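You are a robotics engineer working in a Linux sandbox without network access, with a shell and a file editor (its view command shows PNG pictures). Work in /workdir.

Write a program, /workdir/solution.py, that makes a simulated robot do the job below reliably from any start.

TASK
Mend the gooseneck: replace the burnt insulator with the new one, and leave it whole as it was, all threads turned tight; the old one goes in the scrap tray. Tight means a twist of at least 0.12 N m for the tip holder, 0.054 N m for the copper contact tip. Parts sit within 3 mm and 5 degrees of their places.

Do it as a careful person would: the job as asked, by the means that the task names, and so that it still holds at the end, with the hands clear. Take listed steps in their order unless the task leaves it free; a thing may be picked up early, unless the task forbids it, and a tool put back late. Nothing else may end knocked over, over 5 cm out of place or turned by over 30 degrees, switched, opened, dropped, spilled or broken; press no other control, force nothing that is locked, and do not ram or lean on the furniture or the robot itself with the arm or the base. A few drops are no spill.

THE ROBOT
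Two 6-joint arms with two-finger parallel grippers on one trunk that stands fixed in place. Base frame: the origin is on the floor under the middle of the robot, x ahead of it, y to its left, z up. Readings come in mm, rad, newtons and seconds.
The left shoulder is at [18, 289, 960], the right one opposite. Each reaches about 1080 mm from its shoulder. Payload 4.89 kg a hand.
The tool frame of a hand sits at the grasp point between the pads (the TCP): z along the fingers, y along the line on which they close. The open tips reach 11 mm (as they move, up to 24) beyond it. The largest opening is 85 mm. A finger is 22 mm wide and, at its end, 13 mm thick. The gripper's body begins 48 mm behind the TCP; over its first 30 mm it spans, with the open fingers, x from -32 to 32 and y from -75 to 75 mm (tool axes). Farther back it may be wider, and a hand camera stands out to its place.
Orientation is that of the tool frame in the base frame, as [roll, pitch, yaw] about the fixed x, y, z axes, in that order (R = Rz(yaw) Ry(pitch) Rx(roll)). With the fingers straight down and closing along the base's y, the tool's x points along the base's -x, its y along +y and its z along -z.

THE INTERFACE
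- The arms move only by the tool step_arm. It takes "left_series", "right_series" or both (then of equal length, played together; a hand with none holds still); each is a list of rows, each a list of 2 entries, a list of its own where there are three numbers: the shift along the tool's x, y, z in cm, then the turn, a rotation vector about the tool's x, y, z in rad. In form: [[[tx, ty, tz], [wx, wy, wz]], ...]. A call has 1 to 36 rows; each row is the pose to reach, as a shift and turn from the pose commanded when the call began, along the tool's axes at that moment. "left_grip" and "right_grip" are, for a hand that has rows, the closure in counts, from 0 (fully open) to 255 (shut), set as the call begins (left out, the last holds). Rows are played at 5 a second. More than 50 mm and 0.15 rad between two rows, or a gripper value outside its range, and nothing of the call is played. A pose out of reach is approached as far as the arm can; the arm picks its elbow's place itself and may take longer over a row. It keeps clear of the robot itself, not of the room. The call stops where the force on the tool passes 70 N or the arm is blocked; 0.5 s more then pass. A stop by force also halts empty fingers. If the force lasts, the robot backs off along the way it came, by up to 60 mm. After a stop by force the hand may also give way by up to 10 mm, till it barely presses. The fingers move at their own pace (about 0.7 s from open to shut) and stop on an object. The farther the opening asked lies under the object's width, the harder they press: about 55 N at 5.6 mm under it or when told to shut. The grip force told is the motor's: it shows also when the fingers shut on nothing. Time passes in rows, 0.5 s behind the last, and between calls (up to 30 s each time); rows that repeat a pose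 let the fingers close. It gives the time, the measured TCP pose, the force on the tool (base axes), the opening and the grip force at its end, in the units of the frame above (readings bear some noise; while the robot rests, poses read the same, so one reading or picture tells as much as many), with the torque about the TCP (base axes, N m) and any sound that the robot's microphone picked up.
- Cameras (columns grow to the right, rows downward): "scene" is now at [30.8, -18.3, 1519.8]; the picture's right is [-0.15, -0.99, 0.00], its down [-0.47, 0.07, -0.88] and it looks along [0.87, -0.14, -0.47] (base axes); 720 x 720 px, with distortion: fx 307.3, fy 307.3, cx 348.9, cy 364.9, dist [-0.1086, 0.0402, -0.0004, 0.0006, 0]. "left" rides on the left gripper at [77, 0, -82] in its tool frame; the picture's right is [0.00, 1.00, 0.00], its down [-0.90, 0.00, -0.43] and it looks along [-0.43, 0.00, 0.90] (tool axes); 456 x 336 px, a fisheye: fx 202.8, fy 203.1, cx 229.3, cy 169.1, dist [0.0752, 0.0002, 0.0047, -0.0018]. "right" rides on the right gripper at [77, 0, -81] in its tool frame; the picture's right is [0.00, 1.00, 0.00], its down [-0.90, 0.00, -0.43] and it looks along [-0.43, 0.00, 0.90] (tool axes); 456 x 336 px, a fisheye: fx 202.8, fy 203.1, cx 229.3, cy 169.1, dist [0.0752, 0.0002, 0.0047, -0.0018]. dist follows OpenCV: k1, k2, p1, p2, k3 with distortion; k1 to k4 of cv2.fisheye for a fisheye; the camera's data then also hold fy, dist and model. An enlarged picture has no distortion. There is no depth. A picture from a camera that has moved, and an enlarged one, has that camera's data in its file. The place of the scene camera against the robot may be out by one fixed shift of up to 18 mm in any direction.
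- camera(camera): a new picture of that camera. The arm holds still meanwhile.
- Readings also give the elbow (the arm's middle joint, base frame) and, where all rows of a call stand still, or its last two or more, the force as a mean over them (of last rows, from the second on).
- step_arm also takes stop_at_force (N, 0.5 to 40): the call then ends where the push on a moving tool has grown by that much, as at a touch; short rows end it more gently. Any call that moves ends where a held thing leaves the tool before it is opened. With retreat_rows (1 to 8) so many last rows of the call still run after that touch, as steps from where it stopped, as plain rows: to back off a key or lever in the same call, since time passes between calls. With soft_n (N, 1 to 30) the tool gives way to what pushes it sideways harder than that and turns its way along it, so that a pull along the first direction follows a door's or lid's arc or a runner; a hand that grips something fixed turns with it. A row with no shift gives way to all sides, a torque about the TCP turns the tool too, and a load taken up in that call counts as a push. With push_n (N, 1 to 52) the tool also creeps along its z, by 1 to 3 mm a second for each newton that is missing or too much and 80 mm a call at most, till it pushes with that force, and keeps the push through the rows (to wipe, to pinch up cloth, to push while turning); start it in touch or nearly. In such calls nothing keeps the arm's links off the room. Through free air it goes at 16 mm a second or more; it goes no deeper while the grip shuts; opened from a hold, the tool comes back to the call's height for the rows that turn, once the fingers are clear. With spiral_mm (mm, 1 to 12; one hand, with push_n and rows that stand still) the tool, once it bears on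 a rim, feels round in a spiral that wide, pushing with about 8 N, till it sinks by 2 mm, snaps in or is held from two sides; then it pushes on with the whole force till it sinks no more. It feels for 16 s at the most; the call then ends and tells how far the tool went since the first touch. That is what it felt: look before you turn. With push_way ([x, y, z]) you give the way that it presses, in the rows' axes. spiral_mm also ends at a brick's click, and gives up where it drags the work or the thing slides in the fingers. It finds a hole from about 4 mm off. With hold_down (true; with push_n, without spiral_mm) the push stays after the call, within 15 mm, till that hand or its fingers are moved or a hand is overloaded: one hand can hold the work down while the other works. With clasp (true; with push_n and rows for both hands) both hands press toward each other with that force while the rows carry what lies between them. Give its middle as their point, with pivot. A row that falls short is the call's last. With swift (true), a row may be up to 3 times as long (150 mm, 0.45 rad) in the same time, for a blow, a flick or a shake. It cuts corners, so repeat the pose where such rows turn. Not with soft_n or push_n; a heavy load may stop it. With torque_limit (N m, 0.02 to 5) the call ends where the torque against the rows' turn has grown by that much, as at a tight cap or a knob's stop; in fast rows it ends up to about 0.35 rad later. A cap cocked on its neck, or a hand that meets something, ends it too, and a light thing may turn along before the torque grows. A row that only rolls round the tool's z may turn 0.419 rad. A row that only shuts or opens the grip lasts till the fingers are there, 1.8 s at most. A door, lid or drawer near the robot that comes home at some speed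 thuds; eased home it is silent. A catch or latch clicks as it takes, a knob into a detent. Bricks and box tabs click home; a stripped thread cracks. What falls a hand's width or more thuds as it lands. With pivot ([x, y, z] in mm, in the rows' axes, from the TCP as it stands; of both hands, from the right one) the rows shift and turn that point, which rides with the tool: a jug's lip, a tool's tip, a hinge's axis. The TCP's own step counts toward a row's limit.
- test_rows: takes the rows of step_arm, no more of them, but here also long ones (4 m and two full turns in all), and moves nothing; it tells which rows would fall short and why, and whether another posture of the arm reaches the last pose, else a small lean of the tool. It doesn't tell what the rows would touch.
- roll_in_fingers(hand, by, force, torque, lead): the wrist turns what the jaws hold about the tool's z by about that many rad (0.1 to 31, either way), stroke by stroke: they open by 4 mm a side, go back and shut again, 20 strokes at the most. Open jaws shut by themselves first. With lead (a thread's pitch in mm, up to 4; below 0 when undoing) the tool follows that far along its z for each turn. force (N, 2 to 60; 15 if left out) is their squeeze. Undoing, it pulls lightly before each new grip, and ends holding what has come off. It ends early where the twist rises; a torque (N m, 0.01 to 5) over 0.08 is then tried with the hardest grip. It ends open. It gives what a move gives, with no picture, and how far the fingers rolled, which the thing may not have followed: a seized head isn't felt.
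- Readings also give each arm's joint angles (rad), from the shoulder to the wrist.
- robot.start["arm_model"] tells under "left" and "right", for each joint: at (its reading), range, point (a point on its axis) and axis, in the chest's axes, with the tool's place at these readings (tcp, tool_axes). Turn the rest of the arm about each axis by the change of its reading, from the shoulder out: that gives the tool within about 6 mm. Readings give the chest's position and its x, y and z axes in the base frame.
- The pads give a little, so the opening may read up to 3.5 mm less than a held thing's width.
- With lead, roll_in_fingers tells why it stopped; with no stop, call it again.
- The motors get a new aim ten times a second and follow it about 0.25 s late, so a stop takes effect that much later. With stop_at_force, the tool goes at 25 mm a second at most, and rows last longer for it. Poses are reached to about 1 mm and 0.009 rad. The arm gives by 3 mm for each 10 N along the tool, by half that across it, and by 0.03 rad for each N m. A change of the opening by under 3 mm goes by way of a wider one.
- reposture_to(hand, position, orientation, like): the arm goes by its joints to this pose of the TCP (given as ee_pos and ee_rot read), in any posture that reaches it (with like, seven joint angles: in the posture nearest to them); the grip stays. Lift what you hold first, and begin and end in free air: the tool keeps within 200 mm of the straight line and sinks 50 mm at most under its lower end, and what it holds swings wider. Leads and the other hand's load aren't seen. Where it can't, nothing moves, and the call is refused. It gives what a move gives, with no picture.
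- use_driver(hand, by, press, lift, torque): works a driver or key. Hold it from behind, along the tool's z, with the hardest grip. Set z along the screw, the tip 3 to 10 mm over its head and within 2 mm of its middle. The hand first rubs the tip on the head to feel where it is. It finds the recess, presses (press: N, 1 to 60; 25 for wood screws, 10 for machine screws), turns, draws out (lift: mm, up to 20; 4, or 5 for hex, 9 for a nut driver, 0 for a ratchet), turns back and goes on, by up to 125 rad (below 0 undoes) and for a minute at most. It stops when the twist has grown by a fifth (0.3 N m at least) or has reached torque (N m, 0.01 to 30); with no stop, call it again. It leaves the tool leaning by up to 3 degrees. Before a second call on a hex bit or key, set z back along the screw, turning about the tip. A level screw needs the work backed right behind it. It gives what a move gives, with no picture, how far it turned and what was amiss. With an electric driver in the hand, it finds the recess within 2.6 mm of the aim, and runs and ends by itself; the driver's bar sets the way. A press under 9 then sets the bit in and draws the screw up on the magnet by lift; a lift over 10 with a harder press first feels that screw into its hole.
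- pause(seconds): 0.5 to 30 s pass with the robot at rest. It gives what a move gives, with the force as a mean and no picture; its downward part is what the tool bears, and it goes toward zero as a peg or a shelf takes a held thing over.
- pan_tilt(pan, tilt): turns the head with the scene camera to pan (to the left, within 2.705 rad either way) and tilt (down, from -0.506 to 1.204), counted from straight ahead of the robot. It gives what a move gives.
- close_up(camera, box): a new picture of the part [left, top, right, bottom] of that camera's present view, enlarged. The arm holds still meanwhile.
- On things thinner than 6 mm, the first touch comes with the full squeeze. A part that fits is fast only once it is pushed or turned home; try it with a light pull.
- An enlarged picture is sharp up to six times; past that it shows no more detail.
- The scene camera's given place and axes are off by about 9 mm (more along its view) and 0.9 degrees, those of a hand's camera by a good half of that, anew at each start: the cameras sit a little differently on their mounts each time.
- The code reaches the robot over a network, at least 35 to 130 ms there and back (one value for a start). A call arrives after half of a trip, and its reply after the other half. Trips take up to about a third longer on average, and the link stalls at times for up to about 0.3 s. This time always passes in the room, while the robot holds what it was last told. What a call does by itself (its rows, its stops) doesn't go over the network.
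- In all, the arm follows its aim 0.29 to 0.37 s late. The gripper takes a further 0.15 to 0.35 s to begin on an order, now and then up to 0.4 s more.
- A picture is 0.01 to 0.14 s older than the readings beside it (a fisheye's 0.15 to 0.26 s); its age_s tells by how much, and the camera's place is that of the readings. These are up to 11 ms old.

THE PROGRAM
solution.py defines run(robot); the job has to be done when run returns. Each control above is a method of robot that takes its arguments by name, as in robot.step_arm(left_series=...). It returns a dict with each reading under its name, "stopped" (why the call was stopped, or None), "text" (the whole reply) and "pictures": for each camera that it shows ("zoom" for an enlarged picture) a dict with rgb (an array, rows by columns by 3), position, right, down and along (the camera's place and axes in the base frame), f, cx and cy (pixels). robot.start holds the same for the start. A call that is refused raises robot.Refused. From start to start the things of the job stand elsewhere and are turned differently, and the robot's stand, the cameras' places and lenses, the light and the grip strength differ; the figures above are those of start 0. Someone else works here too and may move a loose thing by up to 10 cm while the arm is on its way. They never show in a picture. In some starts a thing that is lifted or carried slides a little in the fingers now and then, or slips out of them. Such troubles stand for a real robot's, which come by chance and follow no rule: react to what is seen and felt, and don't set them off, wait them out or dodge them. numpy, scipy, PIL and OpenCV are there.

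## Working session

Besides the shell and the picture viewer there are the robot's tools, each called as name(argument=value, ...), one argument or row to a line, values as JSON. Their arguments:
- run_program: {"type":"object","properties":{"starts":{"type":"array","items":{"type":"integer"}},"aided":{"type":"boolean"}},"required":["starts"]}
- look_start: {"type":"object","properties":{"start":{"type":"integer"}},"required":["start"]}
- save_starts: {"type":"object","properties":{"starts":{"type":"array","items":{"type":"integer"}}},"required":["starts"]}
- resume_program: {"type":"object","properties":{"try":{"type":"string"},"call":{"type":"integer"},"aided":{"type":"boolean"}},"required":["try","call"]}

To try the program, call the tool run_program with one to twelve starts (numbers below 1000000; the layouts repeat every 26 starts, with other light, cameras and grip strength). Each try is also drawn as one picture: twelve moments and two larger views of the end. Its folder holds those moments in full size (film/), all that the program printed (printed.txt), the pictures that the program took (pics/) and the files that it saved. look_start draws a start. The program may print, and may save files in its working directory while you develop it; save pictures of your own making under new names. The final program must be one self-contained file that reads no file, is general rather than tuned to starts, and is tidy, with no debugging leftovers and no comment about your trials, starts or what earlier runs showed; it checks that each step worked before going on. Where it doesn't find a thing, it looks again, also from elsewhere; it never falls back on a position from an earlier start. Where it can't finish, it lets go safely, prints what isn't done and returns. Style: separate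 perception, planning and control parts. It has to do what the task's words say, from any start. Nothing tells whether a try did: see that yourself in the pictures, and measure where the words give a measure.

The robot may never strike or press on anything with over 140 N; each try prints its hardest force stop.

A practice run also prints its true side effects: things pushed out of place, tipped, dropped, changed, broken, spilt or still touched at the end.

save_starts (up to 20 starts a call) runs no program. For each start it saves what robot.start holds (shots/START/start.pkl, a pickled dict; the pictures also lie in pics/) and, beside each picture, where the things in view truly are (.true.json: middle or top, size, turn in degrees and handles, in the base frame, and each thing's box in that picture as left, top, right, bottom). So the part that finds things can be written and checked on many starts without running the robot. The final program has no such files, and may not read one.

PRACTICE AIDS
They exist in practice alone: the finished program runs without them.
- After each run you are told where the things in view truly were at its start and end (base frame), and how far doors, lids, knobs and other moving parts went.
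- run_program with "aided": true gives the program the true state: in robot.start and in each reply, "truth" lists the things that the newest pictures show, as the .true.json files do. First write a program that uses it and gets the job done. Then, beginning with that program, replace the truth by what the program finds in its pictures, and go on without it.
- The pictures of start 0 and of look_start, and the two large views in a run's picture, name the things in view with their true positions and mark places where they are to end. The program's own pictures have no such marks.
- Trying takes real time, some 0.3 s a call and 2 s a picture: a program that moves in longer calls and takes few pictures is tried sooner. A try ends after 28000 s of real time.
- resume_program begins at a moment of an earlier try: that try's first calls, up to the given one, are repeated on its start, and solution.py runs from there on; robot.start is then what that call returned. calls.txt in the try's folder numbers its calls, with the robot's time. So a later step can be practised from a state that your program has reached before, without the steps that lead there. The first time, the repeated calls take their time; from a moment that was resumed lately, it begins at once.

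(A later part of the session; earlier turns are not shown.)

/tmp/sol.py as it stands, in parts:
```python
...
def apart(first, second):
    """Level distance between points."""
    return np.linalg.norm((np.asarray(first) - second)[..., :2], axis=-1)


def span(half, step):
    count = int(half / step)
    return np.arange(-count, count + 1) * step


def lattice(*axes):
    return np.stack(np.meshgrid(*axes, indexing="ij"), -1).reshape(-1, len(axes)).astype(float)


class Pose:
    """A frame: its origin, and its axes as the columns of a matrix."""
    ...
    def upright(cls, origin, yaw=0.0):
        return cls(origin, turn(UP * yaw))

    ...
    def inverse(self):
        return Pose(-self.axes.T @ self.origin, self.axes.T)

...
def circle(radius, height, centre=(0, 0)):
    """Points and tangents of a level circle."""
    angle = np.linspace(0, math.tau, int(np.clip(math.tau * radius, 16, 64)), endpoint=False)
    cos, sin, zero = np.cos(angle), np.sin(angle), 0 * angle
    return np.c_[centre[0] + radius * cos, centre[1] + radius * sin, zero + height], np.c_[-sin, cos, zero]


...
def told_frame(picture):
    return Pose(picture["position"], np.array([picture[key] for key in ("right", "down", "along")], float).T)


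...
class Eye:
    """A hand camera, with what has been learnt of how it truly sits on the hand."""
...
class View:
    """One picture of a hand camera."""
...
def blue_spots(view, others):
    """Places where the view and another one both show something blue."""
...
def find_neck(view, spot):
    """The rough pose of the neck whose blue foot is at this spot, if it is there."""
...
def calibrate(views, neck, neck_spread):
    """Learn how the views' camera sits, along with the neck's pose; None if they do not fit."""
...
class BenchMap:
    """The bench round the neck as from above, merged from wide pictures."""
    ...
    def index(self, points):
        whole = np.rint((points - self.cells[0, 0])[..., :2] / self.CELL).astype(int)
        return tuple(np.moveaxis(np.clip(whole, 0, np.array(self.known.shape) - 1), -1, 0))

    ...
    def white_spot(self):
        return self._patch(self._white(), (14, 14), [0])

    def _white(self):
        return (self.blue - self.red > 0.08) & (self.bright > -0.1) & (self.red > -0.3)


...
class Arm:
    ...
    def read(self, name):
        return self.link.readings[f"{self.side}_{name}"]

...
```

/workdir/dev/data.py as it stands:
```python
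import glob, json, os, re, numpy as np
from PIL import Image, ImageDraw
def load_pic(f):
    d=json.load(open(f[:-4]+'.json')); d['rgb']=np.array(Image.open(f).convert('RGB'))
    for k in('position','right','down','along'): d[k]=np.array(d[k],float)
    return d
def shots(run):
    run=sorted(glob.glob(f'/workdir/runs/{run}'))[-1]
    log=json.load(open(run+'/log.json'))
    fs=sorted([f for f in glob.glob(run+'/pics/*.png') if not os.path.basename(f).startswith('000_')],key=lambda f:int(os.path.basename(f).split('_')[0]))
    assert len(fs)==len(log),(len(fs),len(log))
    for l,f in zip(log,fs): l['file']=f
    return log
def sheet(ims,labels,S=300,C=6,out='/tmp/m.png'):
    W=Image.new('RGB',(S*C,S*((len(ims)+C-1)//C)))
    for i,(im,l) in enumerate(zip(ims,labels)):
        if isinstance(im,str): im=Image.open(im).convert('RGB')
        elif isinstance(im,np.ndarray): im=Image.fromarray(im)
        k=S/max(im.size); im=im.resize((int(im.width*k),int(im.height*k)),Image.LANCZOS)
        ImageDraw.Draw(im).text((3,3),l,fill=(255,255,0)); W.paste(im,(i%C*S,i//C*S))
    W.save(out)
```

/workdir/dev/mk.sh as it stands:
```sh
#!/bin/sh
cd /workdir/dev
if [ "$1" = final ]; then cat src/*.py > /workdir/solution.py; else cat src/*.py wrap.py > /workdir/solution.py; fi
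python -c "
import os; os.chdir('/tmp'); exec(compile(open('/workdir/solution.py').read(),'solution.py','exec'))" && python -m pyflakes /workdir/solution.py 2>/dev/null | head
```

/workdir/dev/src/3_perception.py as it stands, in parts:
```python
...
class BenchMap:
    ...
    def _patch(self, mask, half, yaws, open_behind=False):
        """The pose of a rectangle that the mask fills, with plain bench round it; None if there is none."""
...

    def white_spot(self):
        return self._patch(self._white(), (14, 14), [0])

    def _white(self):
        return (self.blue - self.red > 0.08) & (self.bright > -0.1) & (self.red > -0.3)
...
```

```bash
cd /workdir; cat dev/src/4_planning.py
```

```text
# ----------------------------------------------------------------------------
# Planning
# ----------------------------------------------------------------------------

HOVER = 45.0        # height over the bench at which the hand passes small things
WRIST_ROLL = 2.9    # how far the wrist may roll either way
FLAT = math.pi / 3  # from one spanner flat to the next
LEANS = np.arange(-16, 10) * 0.07   # less far towards the camera, which would meet the bench
REST = np.array([400, 0, 210])      # where an idle hand waits, from its shoulder


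class Room:
    """What is known of the bench and of where each thing is."""

    def __init__(self):
        self.neck = self.map = self.leaflet = None
        self.fixtures = {}      # the poses of the block and the tray, by their shapes
        self.places = {}        # the poses of the parts

    def set_neck(self, neck):
        self.neck = neck
        self.places.update({part: self.seat(part) for part in (BURNT, *OVER_INSULATOR)})

    def seat(self, part, rise=0.0):
        return self.neck.shifted(UP * (part.seat + rise))

    def mouth(self, part):
        """Where the part's foot is when it just leaves the neck."""
        return self.neck.origin + UP * part.mouth

    def rise(self, part, pose):
        """How far above its seat the part is when in that pose."""
        return pose.origin[2] - self.seat(part).origin[2]

    def on_neck(self, part):
        pose = self.places.get(part)
        return (pose is not None and apart(pose.origin, self.neck.origin) < 6
                and -10 < self.rise(part, pose) < part.mouth - part.seat + 1)

    def in_tray(self, part):
        middle = self.fixtures[TRAY].to_local(self.places[part].to_world(part.shape.middle))
        return TRAY.covers(middle, -10) and middle[2] < TRAY.height

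    def grounded(self, points):
        """The points, dropped on to what is under them."""
        points = np.array(points, float)
        points[..., 2] = self.neck.origin[2]
        poses = {PLATE: self.neck, **self.fixtures}
        for shape, height in ((PLATE, PLATE_TOP), (BLOCK, BLOCK.height), (TRAY, TRAY_FLOOR)):
            if shape in poses:
                points[..., 2] += height * shape.covers(poses[shape].to_local(points))
        return points

    def dropped(self, part, pose):
        """The part's pose, lowered on to what is under it."""
        ground = self.grounded(pose.to_world(part.shape.middle))[2]
        return pose.shifted(UP * (ground - pose.to_world(part.shape.skin)[:, 2].min()))

    def other_parts(self, part):
        """Points on the surface of each part that is off the neck, but this one."""
        return {other: pose.to_world(other.shape.skin) for other, pose in self.places.items()
                if other is not part and not self.on_neck(other)}

    def neighbours(self, part):
        """The loose parts that are close to this one, the closest first."""
        skin = self.places[part].to_world(part.shape.skin)
        gaps = {other: distances(skin, cloud).min() for other, cloud in self.other_parts(part).items()}
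        return [other for other in sorted(gaps, key=gaps.get) if gaps[other] < max(30, other.shape.length / 2)]

    def obstacles(self, without=None):
        """Points on the surfaces of everything that stands on the bench."""
        clouds = [self.neck.to_world(BARE_NECK)]
        clouds += [pose.to_world(shape.skin) for shape, pose in self.fixtures.items()]
        clouds += [pose.to_world(part.shape.skin) for part, pose in self.places.items() if part is not without]
        clouds += [self.leaflet.to_world(LEAFLET)] if self.leaflet else []
        return np.concatenate(clouds)

    def open_ground(self, part, points):
        """Those of the points, grounded, where the part could have come to rest."""
        points = self.grounded(points)
        possible = self.map.inland[self.map.index(points)] > -4
        if self.leaflet:
            behind, along, _ = self.leaflet.to_local(points).T
            possible &= (behind < 5) | (abs(along) > 230)
        for cloud in self.other_parts(part).values():
            possible &= distances(points, cloud) > 4
        return points[possible]

    def free_spots(self, part):
        """Spots with room round them to stand the part on, those before and beside the neck first."""
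        spots = self.open_ground(part, self.map.cells[::3, ::3][self.map.elbow_room[::3, ::3] > 40])
        for other, pose in self.places.items():
            if other is not part:
                gap = 110 if NOZZLE in (part, other) or self.on_neck(other) else 65
                spots = spots[apart(spots, pose.to_world(other.shape.middle)) > gap]
        near_edge = np.maximum(0, 110 - self.map.inland[self.map.index(spots)])
        behind = np.maximum(0, spots[:, 0] - self.neck.origin[0])
        return spots[np.argsort(apart(spots, self.neck.origin) + 3 * near_edge + 3 * behind)]

    def search_spots(self, around):
        """Spots that cover the bench, each with a turn of the hand to look from; the nearest first."""
        spots = self.neck.origin + lattice(np.arange(-110, 260, 170), span(520, 170), [0])
        looks = [(spot, side) for spot in (self.grounded(around), *spots) for side in (0.0, 1.8, -1.8)]
        return sorted(looks, key=lambda look: apart(look[0], around) + 140 * abs(look[1]) + 100 * (look[1] < 0))


def distances(points, cloud):
    """The level distance from each point to the nearest point of a cloud."""
    return KDTree(cloud[:, :2]).query(points[:, :2])[0]


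def shortest_way(stops, is_open):
    """The stops that lead from the first one to the second by open legs; None if there are none."""
    queue, reached = [(0.0, 0.0, 0, [])], set()
    while queue:
        _, cost, index, way = heapq.heappop(queue)
        if index in reached or way and not is_open(stops[way[-1]], stops[index]):
            continue
        if index == 1:
            return [stops[k] for k in (*way[1:], index)]
        reached.add(index)
        for k in set(range(len(stops))) - reached:
            further = cost + stops[index].effort(stops[k]) + 30
            heapq.heappush(queue, (further + stops[k].effort(stops[1]), further, k, [*way, index]))
    return None


@dataclass(frozen=True)
class Load:
    """A part in the fingers."""

    part: Part
    hold: Pose          # its pose in the tool frame
    square: bool        # whether it was taken standing, so that the fingers are clear of its foot

    @property
    def endwise(self):
        """Whether the fingers press on its two ends."""
        return abs(self.hold.axis[1]) > 0.7

    @property
    def width(self):
        return self.part.shape.length if self.endwise else self.part.width

    @property
    def standing_lean(self):
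        """The lean of the hand at which the part is upright."""
        return math.atan2(-self.hold.axis[0], -self.hold.axis[2])

    @property
    def resting_lean(self):
        """The lean at which it is put down: upright if the hand leans so far, or else on its side or head."""
        leans = (wrapped(self.standing_lean + quarters * math.pi / 2) for quarters in (0, 1, -1, 2))
        lean = 0.0 if self.endwise else next(lean for lean in leans if LEANS[0] - 0.1 < lean < LEANS[-1] + 0.1)
        return max(lean, LEANS[0])

    @property
    def turns_left(self):
        """How many quarter turns it will still be from upright once it is put down."""
        quarters = 1 if self.endwise else round(abs(wrapped(self.standing_lean - self.resting_lean)) / (math.pi / 2))
        return quarters % 2 if self.part.two_way else quarters

    @property
    def bite(self):
        """How far within the edges of the pads it is touched."""
        length = self.part.shape.length
        heights = np.array([length / 2]) if self.endwise else np.linspace(1, length - 1, 30)
        x, _, z = self.hold.to_world(heights[:, None] * UP).T
        return np.minimum(PAD - abs(x), FINGERTIP - z).max()

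    def standing(self, foot, yaw):
        return Stance.carrying(self.hold.origin, foot, yaw, self.standing_lean)

    def resting(self, spot, yaw):
        """The stance at which the part or a fingertip touches the ground at that spot."""
        stance = Stance.carrying(self.hold.to_world(self.part.shape.middle), spot, yaw, self.resting_lean)
        points = [*self.hold.to_world(self.part.shape.skin), *FINGERTIP_CORNERS]
        return stance.shifted(UP * (spot[2] - stance.pose.to_world(points)[:, 2].min()))


@dataclass(frozen=True)
class Grasp:
    hover: Stance
    stance: Stance
    opening: float
    load: Load


def lift_over(part):
    """How far the hand rises from a part on the bench to be clear of it."""
    return max(HOVER, part.shape.length - part.grip + 14)


def gripping(part, pose, yaw, lean, ground=-math.inf, offset=0.0):
    """The stance that takes a part in that pose, `offset` beyond its usual place, and the load that it makes."""
    corner, (heading, closing, _) = PAD * abs(math.sin(lean)), turn(UP * yaw).T
    if pose.axis[2] > 0.75:
        point = pose.to_world(UP * (part.grip + corner)) + offset * heading
    elif abs(pose.axis @ closing) > 0.7:
        point = pose.to_world(part.shape.middle) - 5 * UP + offset * heading
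    else:
        point = pose.to_world(UP * (part.waist + offset * max(1, part.shape.length / 28))) - 5 * UP
    point[2] = max(point[2], ground + corner + 1.2)
    stance = Stance.carrying(UP * FINGERTIP, point, yaw, lean)
    return stance, Load(part, stance.pose.inverse() @ pose, pose.axis[2] > 0.995 and not offset)


class Planner:
    """Chooses stances and routes for one arm."""

    TO_WRIST, WRIST_LINK, SIDE_STEP, WRIST_RADIUS, STRETCH = 242.0, 100.0, 134.0, 62.0, 814.0

    def __init__(self, room, shoulder):
        self.room, self.shoulder = room, shoulder
        self.inward = -math.copysign(1, shoulder[1])
        self.idle_hand = shoulder * (1, -1, 1) + REST
        self.failures = []      # the stances at which taking a part did not work

    def ahead(self, point):
        """The heading of the arm when its wrist is over that point."""
        way = point - self.shoulder
        side_step = self.SIDE_STEP / max(apart(point, self.shoulder), self.SIDE_STEP)
        return math.atan2(way[1], way[0]) - self.inward * math.asin(side_step)

    def roll_left(self, stance, way):
        """How far the upright hand can still turn to the left (way 1) or to the right (way -1)."""
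        return WRIST_ROLL - way * (stance.yaw - self.ahead(stance.position))

    def wrist_joints(self, stance):
        """The middles of the three wrist joints, or None if the stance is out of reach."""
        tool = stance.pose
        last = tool.origin - self.TO_WRIST * tool.axis
        heading = self.ahead(last)
        across = np.array([-math.sin(heading), math.cos(heading), 0])
        link = unit(np.cross(tool.axis, across))
        middle = last - self.WRIST_LINK * link
        roll = stance.yaw - heading
        roll += wrapped(math.atan2(-link @ tool.axes[:, 1], -link @ tool.axes[:, 0]) - roll)
        planar = middle - self.inward * self.SIDE_STEP * across
        joints = np.array([last, middle, planar])
        reached = np.linalg.norm(planar - self.shoulder) < self.STRETCH and abs(roll) < WRIST_ROLL + 0.08
        return joints if reached and apart(joints, self.idle_hand).min() > 240 else None

    def clearance(self, stance, opening, cloud, load=None):
        """How far hand, wrist and load stay from the obstacles and the bench; negative out of reach."""
        joints, tool, bench = self.wrist_joints(stance), stance.pose, self.room.neck.origin[2]
        if joints is None:
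            return -99.0
        boxes = np.concatenate([finger_boxes(opening), BODY_BOXES])
        padding = np.array([2.5, 3] + [6] * (len(boxes) - 2))
        local = tool.to_local(cloud)
        local[:, 1] = abs(local[:, 1])
        local = local[(abs(local + 80 * UP) < (140, 115, 160)).all(1), None]
        outside = np.maximum(0, np.maximum(boxes[:, 0] - local, local - boxes[:, 1]))
        lowest = tool.origin[2] + (boxes * tool.axes[2]).min(1).sum(1)
        gaps = [(np.linalg.norm(outside, axis=2) - padding).min(initial=30), (lowest[1:] - padding[1:]).min() - bench,
                np.linalg.norm(cloud[::3, None] - joints, axis=2).min() - self.WRIST_RADIUS,
                joints[:, 2].min() - self.WRIST_RADIUS - bench]
        if load:
            shape, (x, y, z) = load.part.shape, (tool @ load.hold).to_local(cloud).T
            beside, beyond = np.hypot(x, y) - shape.radius, abs(z - shape.length / 2) - shape.length / 2
            gaps.append(np.hypot(np.maximum(0, beside), np.maximum(0, beyond)).min() - 0.5)
        return min(gaps)

    def passable(self, start, end, opening, cloud, margin):
        """Whether a short straight rise of the hand keeps that margin from all that is not under it."""
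        cloud = cloud[cloud[:, 2] > start.pose.to_world(FINGERTIP_CORNERS)[:, 2].min() - 0.7]
        shares = (0, 1, 0.5, 0.25, 0.75)
        return all(self.clearance(start.toward(end, share), opening, cloud) >= margin for share in shares)

    def yaws(self, point):
        """The yaws that the wrist allows over a point, the easiest first."""
        return self.ahead(point) + np.array(sorted(span(WRIST_ROLL, math.pi / 12), key=abs))

    def route(self, start, goal, opening, load):
        """The stops of a short way that keeps clear of everything known."""
        if self.room.neck is None:
            return [goal]
        cloud = self.room.obstacles(load and load.part)
        ends = [(end, max(-6, self.clearance(end, opening, cloud, load))) for end in (start, goal)]

        def clear(stance, margin):
            wanted = min(margin, *(gap - 1 + 0.2 * stance.gap(end)[0] for end, gap in ends))
            return self.clearance(stance, opening, cloud, load) > wanted

        def open_leg(here, there, margin):
            shares = np.linspace(0, 1, int(here.effort(there) / 12) + 2)[1:]
            return all(clear(here.toward(there, share), margin) for share in (*shares[::4], *shares))

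        if open_leg(start, goal, 22):
            return [goal]
        crossings = self.room.neck.origin + lattice((-220, -110, 0, 110), span(260, 130), (100, 170, 240, 320))
        halts = [end.shifted(UP * rise) for end in (start, goal) for rise in (15, 30, 60, 100, 140, 175, 210)]
        halts += [end.shifted(-back * end.pose.axis) for end in (start, goal) for back in (40, 90)]
        halts += [replace(end, position=crossing) for end in (start, goal) for crossing in crossings]
        for margin in (22, 12, 3):
            stops = [start, goal, *(halt for halt in halts if clear(halt, margin))]
            way = shortest_way(stops, lambda here, there: open_leg(here, there, margin))
            if way:
                return way
        raise Trouble("there is no clear way for the arm")

    def lookout(self, point, distance, side=0.0, lean=0.0, size=20.0, opening=WIDE_OPEN):
        """A stance that aims the hand at a thing of that size with nothing in the camera's way, or None."""
        cloud = self.room.obstacles()
        screens, yaw = cloud[np.linalg.norm(cloud - point, axis=1) > size], self.ahead(point) + side
        attitudes = sorted(itertools.product(self.yaws(point), LEANS[abs(LEANS) < 0.7]),
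                           key=lambda attitude: abs(attitude[0] - yaw) + 3 * abs(attitude[1] - lean))
        for attitude in attitudes:
            stance = Stance.carrying(UP * distance, point, *attitude)
            if self.clearance(stance, opening, cloud) > 10:
                sight = unit(stance.pose.to_world(CAMERA) - point)
                depth = np.maximum(0, (screens - point) @ sight)
                if np.linalg.norm(screens - point - depth[:, None] * sight, axis=1).min() > 9:
                    return stance
        return None

    def _grips(self, part, pose, leans, offsets):
        """Every (strain, stance, load) from which a part in that pose could be lifted."""
        middle = pose.to_world(part.shape.middle)
        ground = max(self.room.grounded(middle)[2], pose.to_world(part.shape.skin)[:, 2].min() - 4)
        flipped = pose @ Pose(2 * part.shape.middle, turn((math.pi, 0, 0)))
        yaws = self.yaws(middle)
        if abs(pose.axis[2]) < 0.995:
            step = math.pi / 2 if abs(pose.axis[2]) < 0.25 and part is not NOZZLE else math.pi
            yaws = math.atan2(pose.axis[1], pose.axis[0]) + span(math.tau, step)
        ways_up = [pose, flipped] if part.two_way else [pose]
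        ways_up = [way_up for way_up in ways_up if way_up.axis[2] > -0.75] or ways_up
        for way_up, yaw, lean, offset in itertools.product(ways_up, yaws, leans, offsets):
            stance, load = gripping(part, way_up, yaw, lean, ground, offset)
            if load.bite > 2:
                strain = sum((angle / (0.6 if angle > 0 else 1.0)) ** 2 for angle in (lean, load.resting_lean))
                strain += 8 * abs(lean - part.lean) * load.square + 10 * (load.turns_left + load.endwise)
                strain += abs(offset) + 5 * max(0, 3.5 - load.bite)
                strain += 25 * sum(stance.effort(failure) < 35 for failure in self.failures)
                yield strain + 0.1 * abs(yaw - self.ahead(middle)), stance, load

    def grasp(self, part, makeshift=True):
        """How to take a resting part, or None.  A makeshift hold may only serve to move it into the open."""
        cloud, pose = self.room.obstacles(part), self.room.places[part]
        approaches = ((0, 3, 18, True), (2, 0, 12, True), (4, 0, 12, False), (16, -2, 7, True), (18, -2, 7, False))
        for leans, offsets, most in [(LEANS, [0], 10)] + makeshift * [(LEANS[1::3], span(14, 3.5), math.inf)]:
            options = itertools.product(self._grips(part, pose, leans, offsets), approaches)
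            for grip, approach in sorted(options, key=lambda option: option[0][0] + option[1][0]):
                (strain, stance, load), (risk, margin, play, straight_down) = grip, approach
                way = UP if straight_down else -stance.pose.axis
                hover = stance.shifted(way / way[2] * lift_over(part))
                if strain + risk < most and self.passable(stance, hover, load.width + play, cloud, margin):
                    return Grasp(hover, stance, load.width + play, load)
        return None

    def neck_grasp(self, part):
        """How to take a part that sits on the neck, with the wrist ready to undo a thread."""
        pose = self.room.places[part]
        yaw = self.ahead(pose.origin)
        if part.tight:
            yaw += (self.room.neck.yaw + part.flats - yaw + WRIST_ROLL) % FLAT - WRIST_ROLL
        stance, load = gripping(part, pose, yaw, part.lean)
        return Grasp(self.over_neck(load, yaw), stance, part.width + 12, load)

    def over_neck(self, load, yaw):
        """The stance at which both the load and, had they let go of it, the fingers are clear of the neck."""
        part = load.part
        rise = max(part.mouth - part.seat + 10, part.shape.length - part.grip + 5)
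        return load.standing(self.room.seat(part, rise).origin, yaw)

    def fitting_yaw(self, load):
        """The yaw at which the load, as it is held, can be fitted to the neck, or None."""
        part, neck = load.part, self.room.neck.origin
        if not load.square or part.tight and (abs(load.standing_lean) > 0.04 or abs(load.hold.origin[0]) > 2):
            return None
        cloud = self.room.obstacles(part)
        cloud = cloud[apart(cloud, neck) > 15]
        for yaw in [self.ahead(neck) + WRIST_ROLL - 0.1] if part.tight else self.yaws(neck):
            seated = load.standing(self.room.seat(part).origin, yaw)
            if self.passable(seated, self.over_neck(load, yaw), part.width + 12, cloud, 0):
                return yaw
        return None

    def setting_yaws(self, load, spot, margin=3.0):
        """The yaws at which the load can be put down on that spot, the easiest first."""
        cloud, part = self.room.obstacles(load.part), load.part
        for yaw in self.yaws(spot):
            stance = load.resting(spot, yaw)
            if self.passable(stance, stance.shifted(UP * lift_over(part)), load.width + 14, cloud, margin):
                yield yaw

    def takes_easily(self, part, pose):
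        """Whether a part in that pose could be taken just as it is best held, or best stood up."""
        cloud, attitudes = self.room.obstacles(part), [(yaw, part.lean) for yaw in self.yaws(pose.origin)[:13]]
        if abs(pose.axis[2]) < 0.5:
            attitudes = [(yaw, 0.49) for yaw, _ in attitudes if turn(UP * yaw)[:, 0] @ pose.axis < -0.95]
        stances = (gripping(part, pose, *attitude, self.room.neck.origin[2])[0] for attitude in attitudes)
        return any(self.passable(stance, stance.shifted(UP * (lift_over(part) + 20)), part.width + 18, cloud, 12)
                   for stance in stances)

    def parking(self, load, taker):
        """A spot and a yaw to put the load down at; if it can be, where the planner `taker` takes it easily."""
        for choosy, spot in itertools.product((True, False), self.room.free_spots(load.part)):
            for yaw in itertools.islice(self.setting_yaws(load, spot), None if load.turns_left == 1 else 1):
                if not choosy or taker.takes_easily(load.part, load.resting(spot, yaw).pose @ load.hold):
                    return spot, yaw
        raise Trouble("there is no free spot on the bench")
```

```bash
cd /workdir/dev; cat > t5.py <<'E'
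from lib import *
import json,os,pickle
from multiprocessing import Pool
mount=Pose((77,0,-81),np.array([[0,1,0],[-0.9,0,-0.435],[-0.435,0,0.9]]).T)
def build(R):
    R=R+'/pics/'
    fs=sorted(glob.glob(R+'*.png'),key=lambda f:int(os.path.basename(f).split('_')[0]))
    eyes={s:Eye(load_pic(R+f'000_{s}.png'),told_frame(load_pic(R+f'000_{s}.png'))@mount.inverse()) for s in('left','right')}
    def V(f,s):
        p=load_pic(f); return View(p,eyes[s],told_frame(p)@mount.inverse(),85)
    fs=[f for f in fs if not os.path.basename(f).startswith('000')]
    wide=[(k,f,'left' if 'left' in os.path.basename(f) else 'right') for k,f in enumerate(fs) if 'zoom' not in f]
    W=[V(f,s) for k,f,s in wide]
    neck=None
    for spot in blue_spots(W[1],W[:1]):
        neck=find_neck(V(fs[wide[1][0]+1],'right'),spot)
        if neck: break
    if not neck: return None
    zr=[V(fs[k-1],s) for k,f,s in wide[2:] if s=='right' and 'zoom' in fs[k-1]]
    zl=[V(fs[k-1],s) for k,f,s in wide[2:] if s=='left' and 'zoom' in fs[k-1]]
    neck=calibrate(zr,Pose.upright((*neck.origin[:2],740),neck.yaw),(10,10,0.1,0.05))
    if neck is None: return None
    calibrate(zl,neck,(1e-3,1e-3,1e-3,1e-5))
    m=BenchMap(W,neck)
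    return dict(neck=(neck.origin,neck.axes),map=m.__dict__)
if __name__=='__main__':
    ds=sorted(glob.glob('/workdir/runs/02[235]_*'))
    with Pool(6) as p: out=p.map(build,ds)
    pickle.dump({d.split('/')[-1]:o for d,o in zip(ds,out) if o},open('maps.pkl','wb')); print(len(ds),sum(o is not None for o in out))
E
nproc; time python t5.py
cat > t6.py <<'E'
from lib import *
M=pickle.load(open('maps.pkl','rb')); ims=[];lab=[]
for k,o in M.items():
    m=BenchMap.__new__(BenchMap); m.__dict__.update(o['map'])
    im=np.uint8(np.clip(np.dstack([m.bright+m.red,m.bright,m.bright+m.blue])*110+120,0,255))*m.known[...,None]
    im=np.ascontiguousarray(im); im[m._white()&m.known&(m.inland>0)]=(255,255,255)
    w=m.white_spot()
    if w: i,j=m.index(w.origin); cv2.circle(im,(int(j),int(i)),9,(255,0,255),1)
    ims.append(im[::-1,::-1].copy()); lab.append(k[4:])
    print(k[9:],w and w.origin[:2].round(),end='; ')
sheet(ims,lab,S=300,C=6)
E
python t6.py
```

```text
2
36 33
26 [ 794. -216.]; 37 [ 792. -374.]; 49 [ 804. -379.]; 50 [ 718. -300.]; 52 [ 794. -212.]; 53 [ 846. -122.]; 54 [ 762. -392.]; 55 [ 774. -260.]; 56 [794. -38.]; 58 [ 790. -219.]; 100 [ 704. -153.]; 101 [ 804. -382.]; 102 [ 718. -304.]; 103 [ 657. -296.]; 104 [ 794. -216.]; 105 [ 846. -121.]; 106 [ 762. -388.]; 107 [ 774. -261.]; 108 [794. -38.]; 109 [ 824. -468.]; 110 [ 790. -218.]; 111 [ 736. -324.]; 112 [ 630. -196.]; 113 [ 802. -364.]; 115 [ 792. -374.]; 116 [ 877. -142.]; 117 [860.  24.]; 118 [1162.  224.]; 119 [ 634. -203.]; 120 [ 654. -124.]; 121 [ 748. -181.]; 122 [ 768. -338.]; 123 [1002. -303.]; 
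real	5m10.464s
user	9m56.144s
sys	0m14.683s
```

View /tmp/m.png

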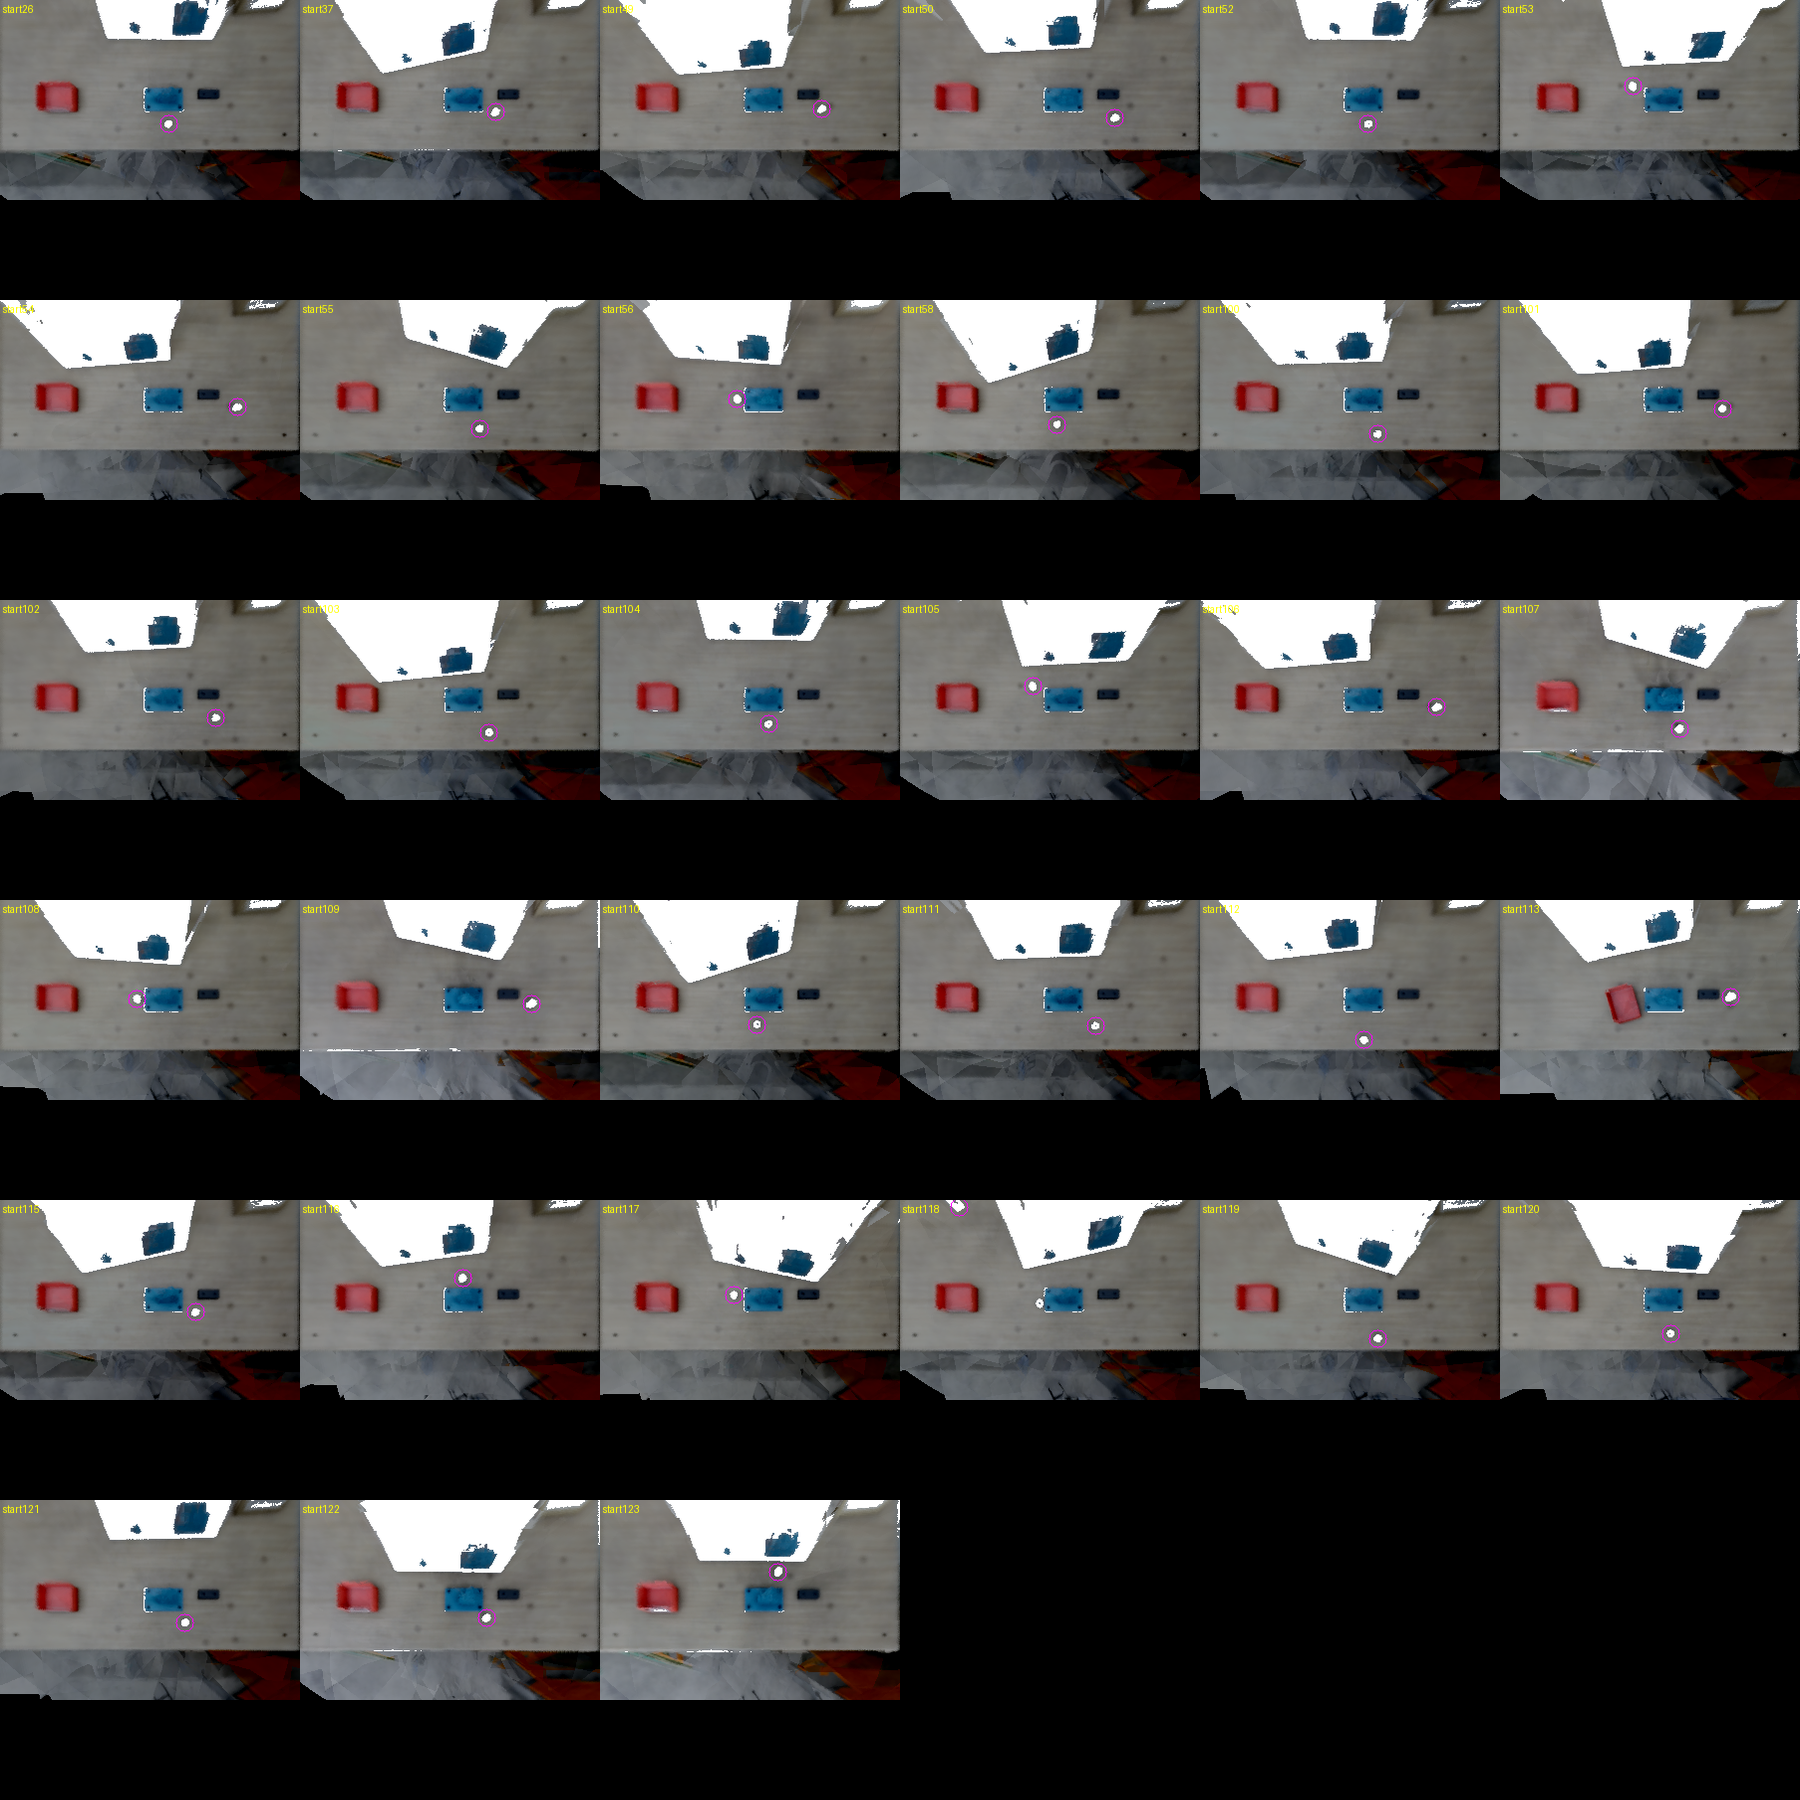

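```bash
cd /workdir/dev; python - <<'E'
f='src/3_perception.py'; s=open(f).read()
old='''    def white_spot(self):
        return self._patch(self._white(), (14, 14), [0])
'''
new='''    def white_spot(self):
        within_reach = self.inland < 500
        return self._patch(self._white() & within_reach, (14, 14), [0])
'''
assert old in s
open(f,'w').write(s.replace(old,new))
E
python t6.py; echo; cat > t7.py <<'E'
from lib import *
M=pickle.load(open('maps.pkl','rb')); out=[]
for k,o in M.items():
    m=BenchMap.__new__(BenchMap); m.__dict__.update(o['map'])
    side=span(np.hypot(14,14)+20,4); mask=np.float32(m._white()&(m.inland<500)&m.known&(m.inland>0))
    local=lattice(side,side,[0]).reshape(len(side),-1,3); beyond=(abs(local[...,:2])-14).max(-1); ins,rim=beyond<0,(beyond>4)&(beyond<18)
    f,c=(cv2.filter2D(i,-1,kk/kk.sum(),borderType=cv2.BORDER_CONSTANT) for i,kk in((mask,ins),(m.plain*(1-mask),rim)))
    s=f*c; p=m.cells.reshape(-1,3)[s.argmax()]
    print(k[9:],round(s.max(),2),round(s[apart(m.cells,p)>50].max(),2),int(m.inland[m.index(p)]),end=' | ')
E
python t7.py
```

```text
26 [ 794. -216.]; 37 [ 792. -374.]; 49 [ 804. -379.]; 50 [ 718. -300.]; 52 [ 794. -212.]; 53 [ 846. -122.]; 54 [ 762. -392.]; 55 [ 774. -260.]; 56 [794. -38.]; 58 [ 790. -219.]; 100 [ 704. -153.]; 101 [ 804. -382.]; 102 [ 718. -304.]; 103 [ 657. -296.]; 104 [ 794. -216.]; 105 [ 846. -121.]; 106 [ 762. -388.]; 107 [ 774. -261.]; 108 [794. -38.]; 109 [ 824. -468.]; 110 [ 790. -218.]; 111 [ 736. -324.]; 112 [ 630. -196.]; 113 [ 802. -364.]; 115 [ 792. -374.]; 116 [ 877. -142.]; 117 [860.  24.]; 118 [774. -96.]; 119 [ 634. -203.]; 120 [ 654. -124.]; 121 [ 748. -181.]; 122 [ 768. -338.]; 123 [1002. -303.]; 
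26 0.9 0.55 106 | 37 0.93 0.51 158 | 49 0.9 0.53 170 | 50 0.93 0.61 132 | 52 0.92 0.52 106 | 53 0.97 0.54 260 | 54 0.9 0.58 174 | 55 0.92 0.65 94 | 56 0.91 0.62 208 | 58 0.86 0.62 102 | 100 0.9 0.54 66 | 101 0.88 0.63 166 | 102 0.9 0.62 130 | 103 0.9 0.51 70 | 104 0.86 0.52 114 | 105 0.95 0.63 258 | 106 0.89 0.57 174 | 107 0.93 0.61 94 | 108 0.93 0.54 206 | 109 0.89 0.48 190 | 110 0.84 0.63 102 | 111 0.86 0.61 98 | 112 0.92 0.62 42 | 113 0.92 0.53 216 | 115 0.92 0.63 156 | 116 0.96 0.62 290 | 117 0.9 0.62 224 | 118 0.61 0.55 186 | 119 0.9 0.49 46 | 120 0.88 0.61 66 | 121 0.94 0.57 112 | 122 0.91 0.56 134 | 123 0.94 0.53 322 | 
```

```bash
cd /workdir; python - <<'E'
import glob,os
L=[l.split() for l in open('runs/025_start113/calls.txt')]
cams=[l for l in L if l[3] in('camera','close_up')]
fs=sorted([f for f in glob.glob('runs/025_start113/pics/*.png') if not os.path.basename(f).startswith('000')],key=lambda f:int(os.path.basename(f).split('_')[0]))
k=[i for i,f in enumerate(fs) if '579_' in f][0]; n=int(cams[k][0]); print(len(cams),len(fs),n)
for l in L[n-6:n+7]: print(*l)
E
cat > solution.py <<'E'
def run(robot):
    print(robot.start["text"][:900])
    print(robot.start["right_ee_pos"])
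    for k in range(5):
        r = robot.close_up(camera="scene", box=[250, 330, 560, 560])
        print(r.get("t"), [(t["name"], t.get("middle") or t.get("centre")) for t in r.get("truth") or [] if "diffuser" in t["name"]])
        r = robot.pause(seconds=0.5)
        print([l for l in r["text"].split("\n") if "heard" in l])
E
```

```text
165 165 531
526 872.9 s pause
527 873.0 s close_up
528 875.3 s step_arm
529 877.3 s step_arm
530 878.4 s pause
531 878.5 s close_up
532 881.8 s step_arm
533 883.3 s pause
534 884.6 s step_arm
535 886.3 s step_arm
536 887.5 s step_arm
537 889.2 s step_arm
538 890.2 s pause
```

resume_program(
  try="025_start113",
  call=532,
  aided=true,
)

```text
start 113: the program ran to its end; ended at 878 s after 10 calls; force stops 0; side effects: none; picture: runs/026_start113/film.png
truly, at the start (base frame, mm): new insulator middle [800.0, -356.0, 747.0], turned -107.0 degrees; long nozzle middle [790.0, -40.0, 916.0], turned -90.0 degrees; burnt insulator middle [790.0, -40.0, 865.0], turned -90.0 degrees; neck scrap top [769.0, 58.0, 744.0], turned -164.0 degrees
truly, at the end (base frame, mm): new insulator middle [790.0, -40.0, 865.0], turned -89.0 degrees; green seal ring middle [790.0, -40.0, 876.0], turned -94.0 degrees; steel sleeve middle [790.0, -40.0, 888.0], turned -95.0 degrees; gas diffuser middle [726.0, -209.0, 747.0], turned -101.0 degrees; tip holder middle [790.0, -40.0, 912.0], turned -55.0 degrees; copper contact tip middle [809.0, -293.0, 763.0], turned 119.0 degrees; long nozzle middle [691.0, -89.0, 784.0], turned -91.0 degrees; burnt insulator middle [676.0, 138.0, 747.0], turned -75.0 degrees; neck scrap top [769.0, 58.0, 744.0], turned -164.0 degrees; scrap tray middle [769.0, 58.0, 756.0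], turned -164.0 degrees; tip block middle [810.0, -270.0, 746.0], turned -90.0 degrees; leaflet middle [1082.0, 28.0, 873.0], turned -78.0 degrees
t: 872.6
left_ee_pos: [459.7, 420.5, 1170.6]
left_ee_rot: [-3.138, -0.002, 3.14]
left_force: [0.5, -0.1, 0.0]
left_torque: [-0.01, 0.0, 0.0]
left_opening: 85.3
left_gripper_force: 0.1
left_joint angles: [-0.344, -0.267, 0.0, 1.73, 1.459, 1.569, -0.346]
left_elbow: [-43.5, 377.6, 1369.1]
right_ee_pos: [745.1, -55.1, 982.6]
right_ee_rot: [-3.136, 0.033, -3.018]
right_force: [0.5, -0.4, -0.3]
right_torque: [-0.01, -0.03, -0.01]
right_opening: 13.0
right_gripper_force: 0.0
right_joint angles: [0.319, 0.691, 0.0, 1.049, 1.77, 1.581, 0.195]
right_elbow: [315.9, -327.4, 1286.6]
right joints allow a turn about the tool's z of: [2.793, -3.142]
chest position: [0.0, 0.1, 960.1]
chest axes: [[1.0, 0.0, 0.0], [0.0, 1.0, 0.0], [0.0, 0.0, 1.0]]
head pan, tilt: [-0.035, 0.677]
[745.1, -55.1, 982.6]
None [('gas diffuser', [726.0, -209.0, 747.0])]
[]
None [('gas diffuser', [726.0, -209.0, 747.0])]
[]
None [('gas diffuser', [726.0, -209.0, 747.0])]
[]
None [('gas diffuser', [726.0, -209.0, 747.0])]
[]
None [('gas diffuser', [726.0, -209.0, 747.0])]
[]
```

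```bash
cd /workdir/dev; ./mk.sh final; cd ..; md5sum solution.py; wc -l solution.py; awk 'length>120' solution.py | wc -l; diff runs/025_start112/solution.py solution.py
```

```text
a201a1ab6cab59dbe684405a5167f715  solution.py
1900 solution.py
0
687c687,688
<         return self._patch(self._white(), (14, 14), [0])
---
>         within_reach = self.inland < 500
>         return self._patch(self._white() & within_reach, (14, 14), [0])
```

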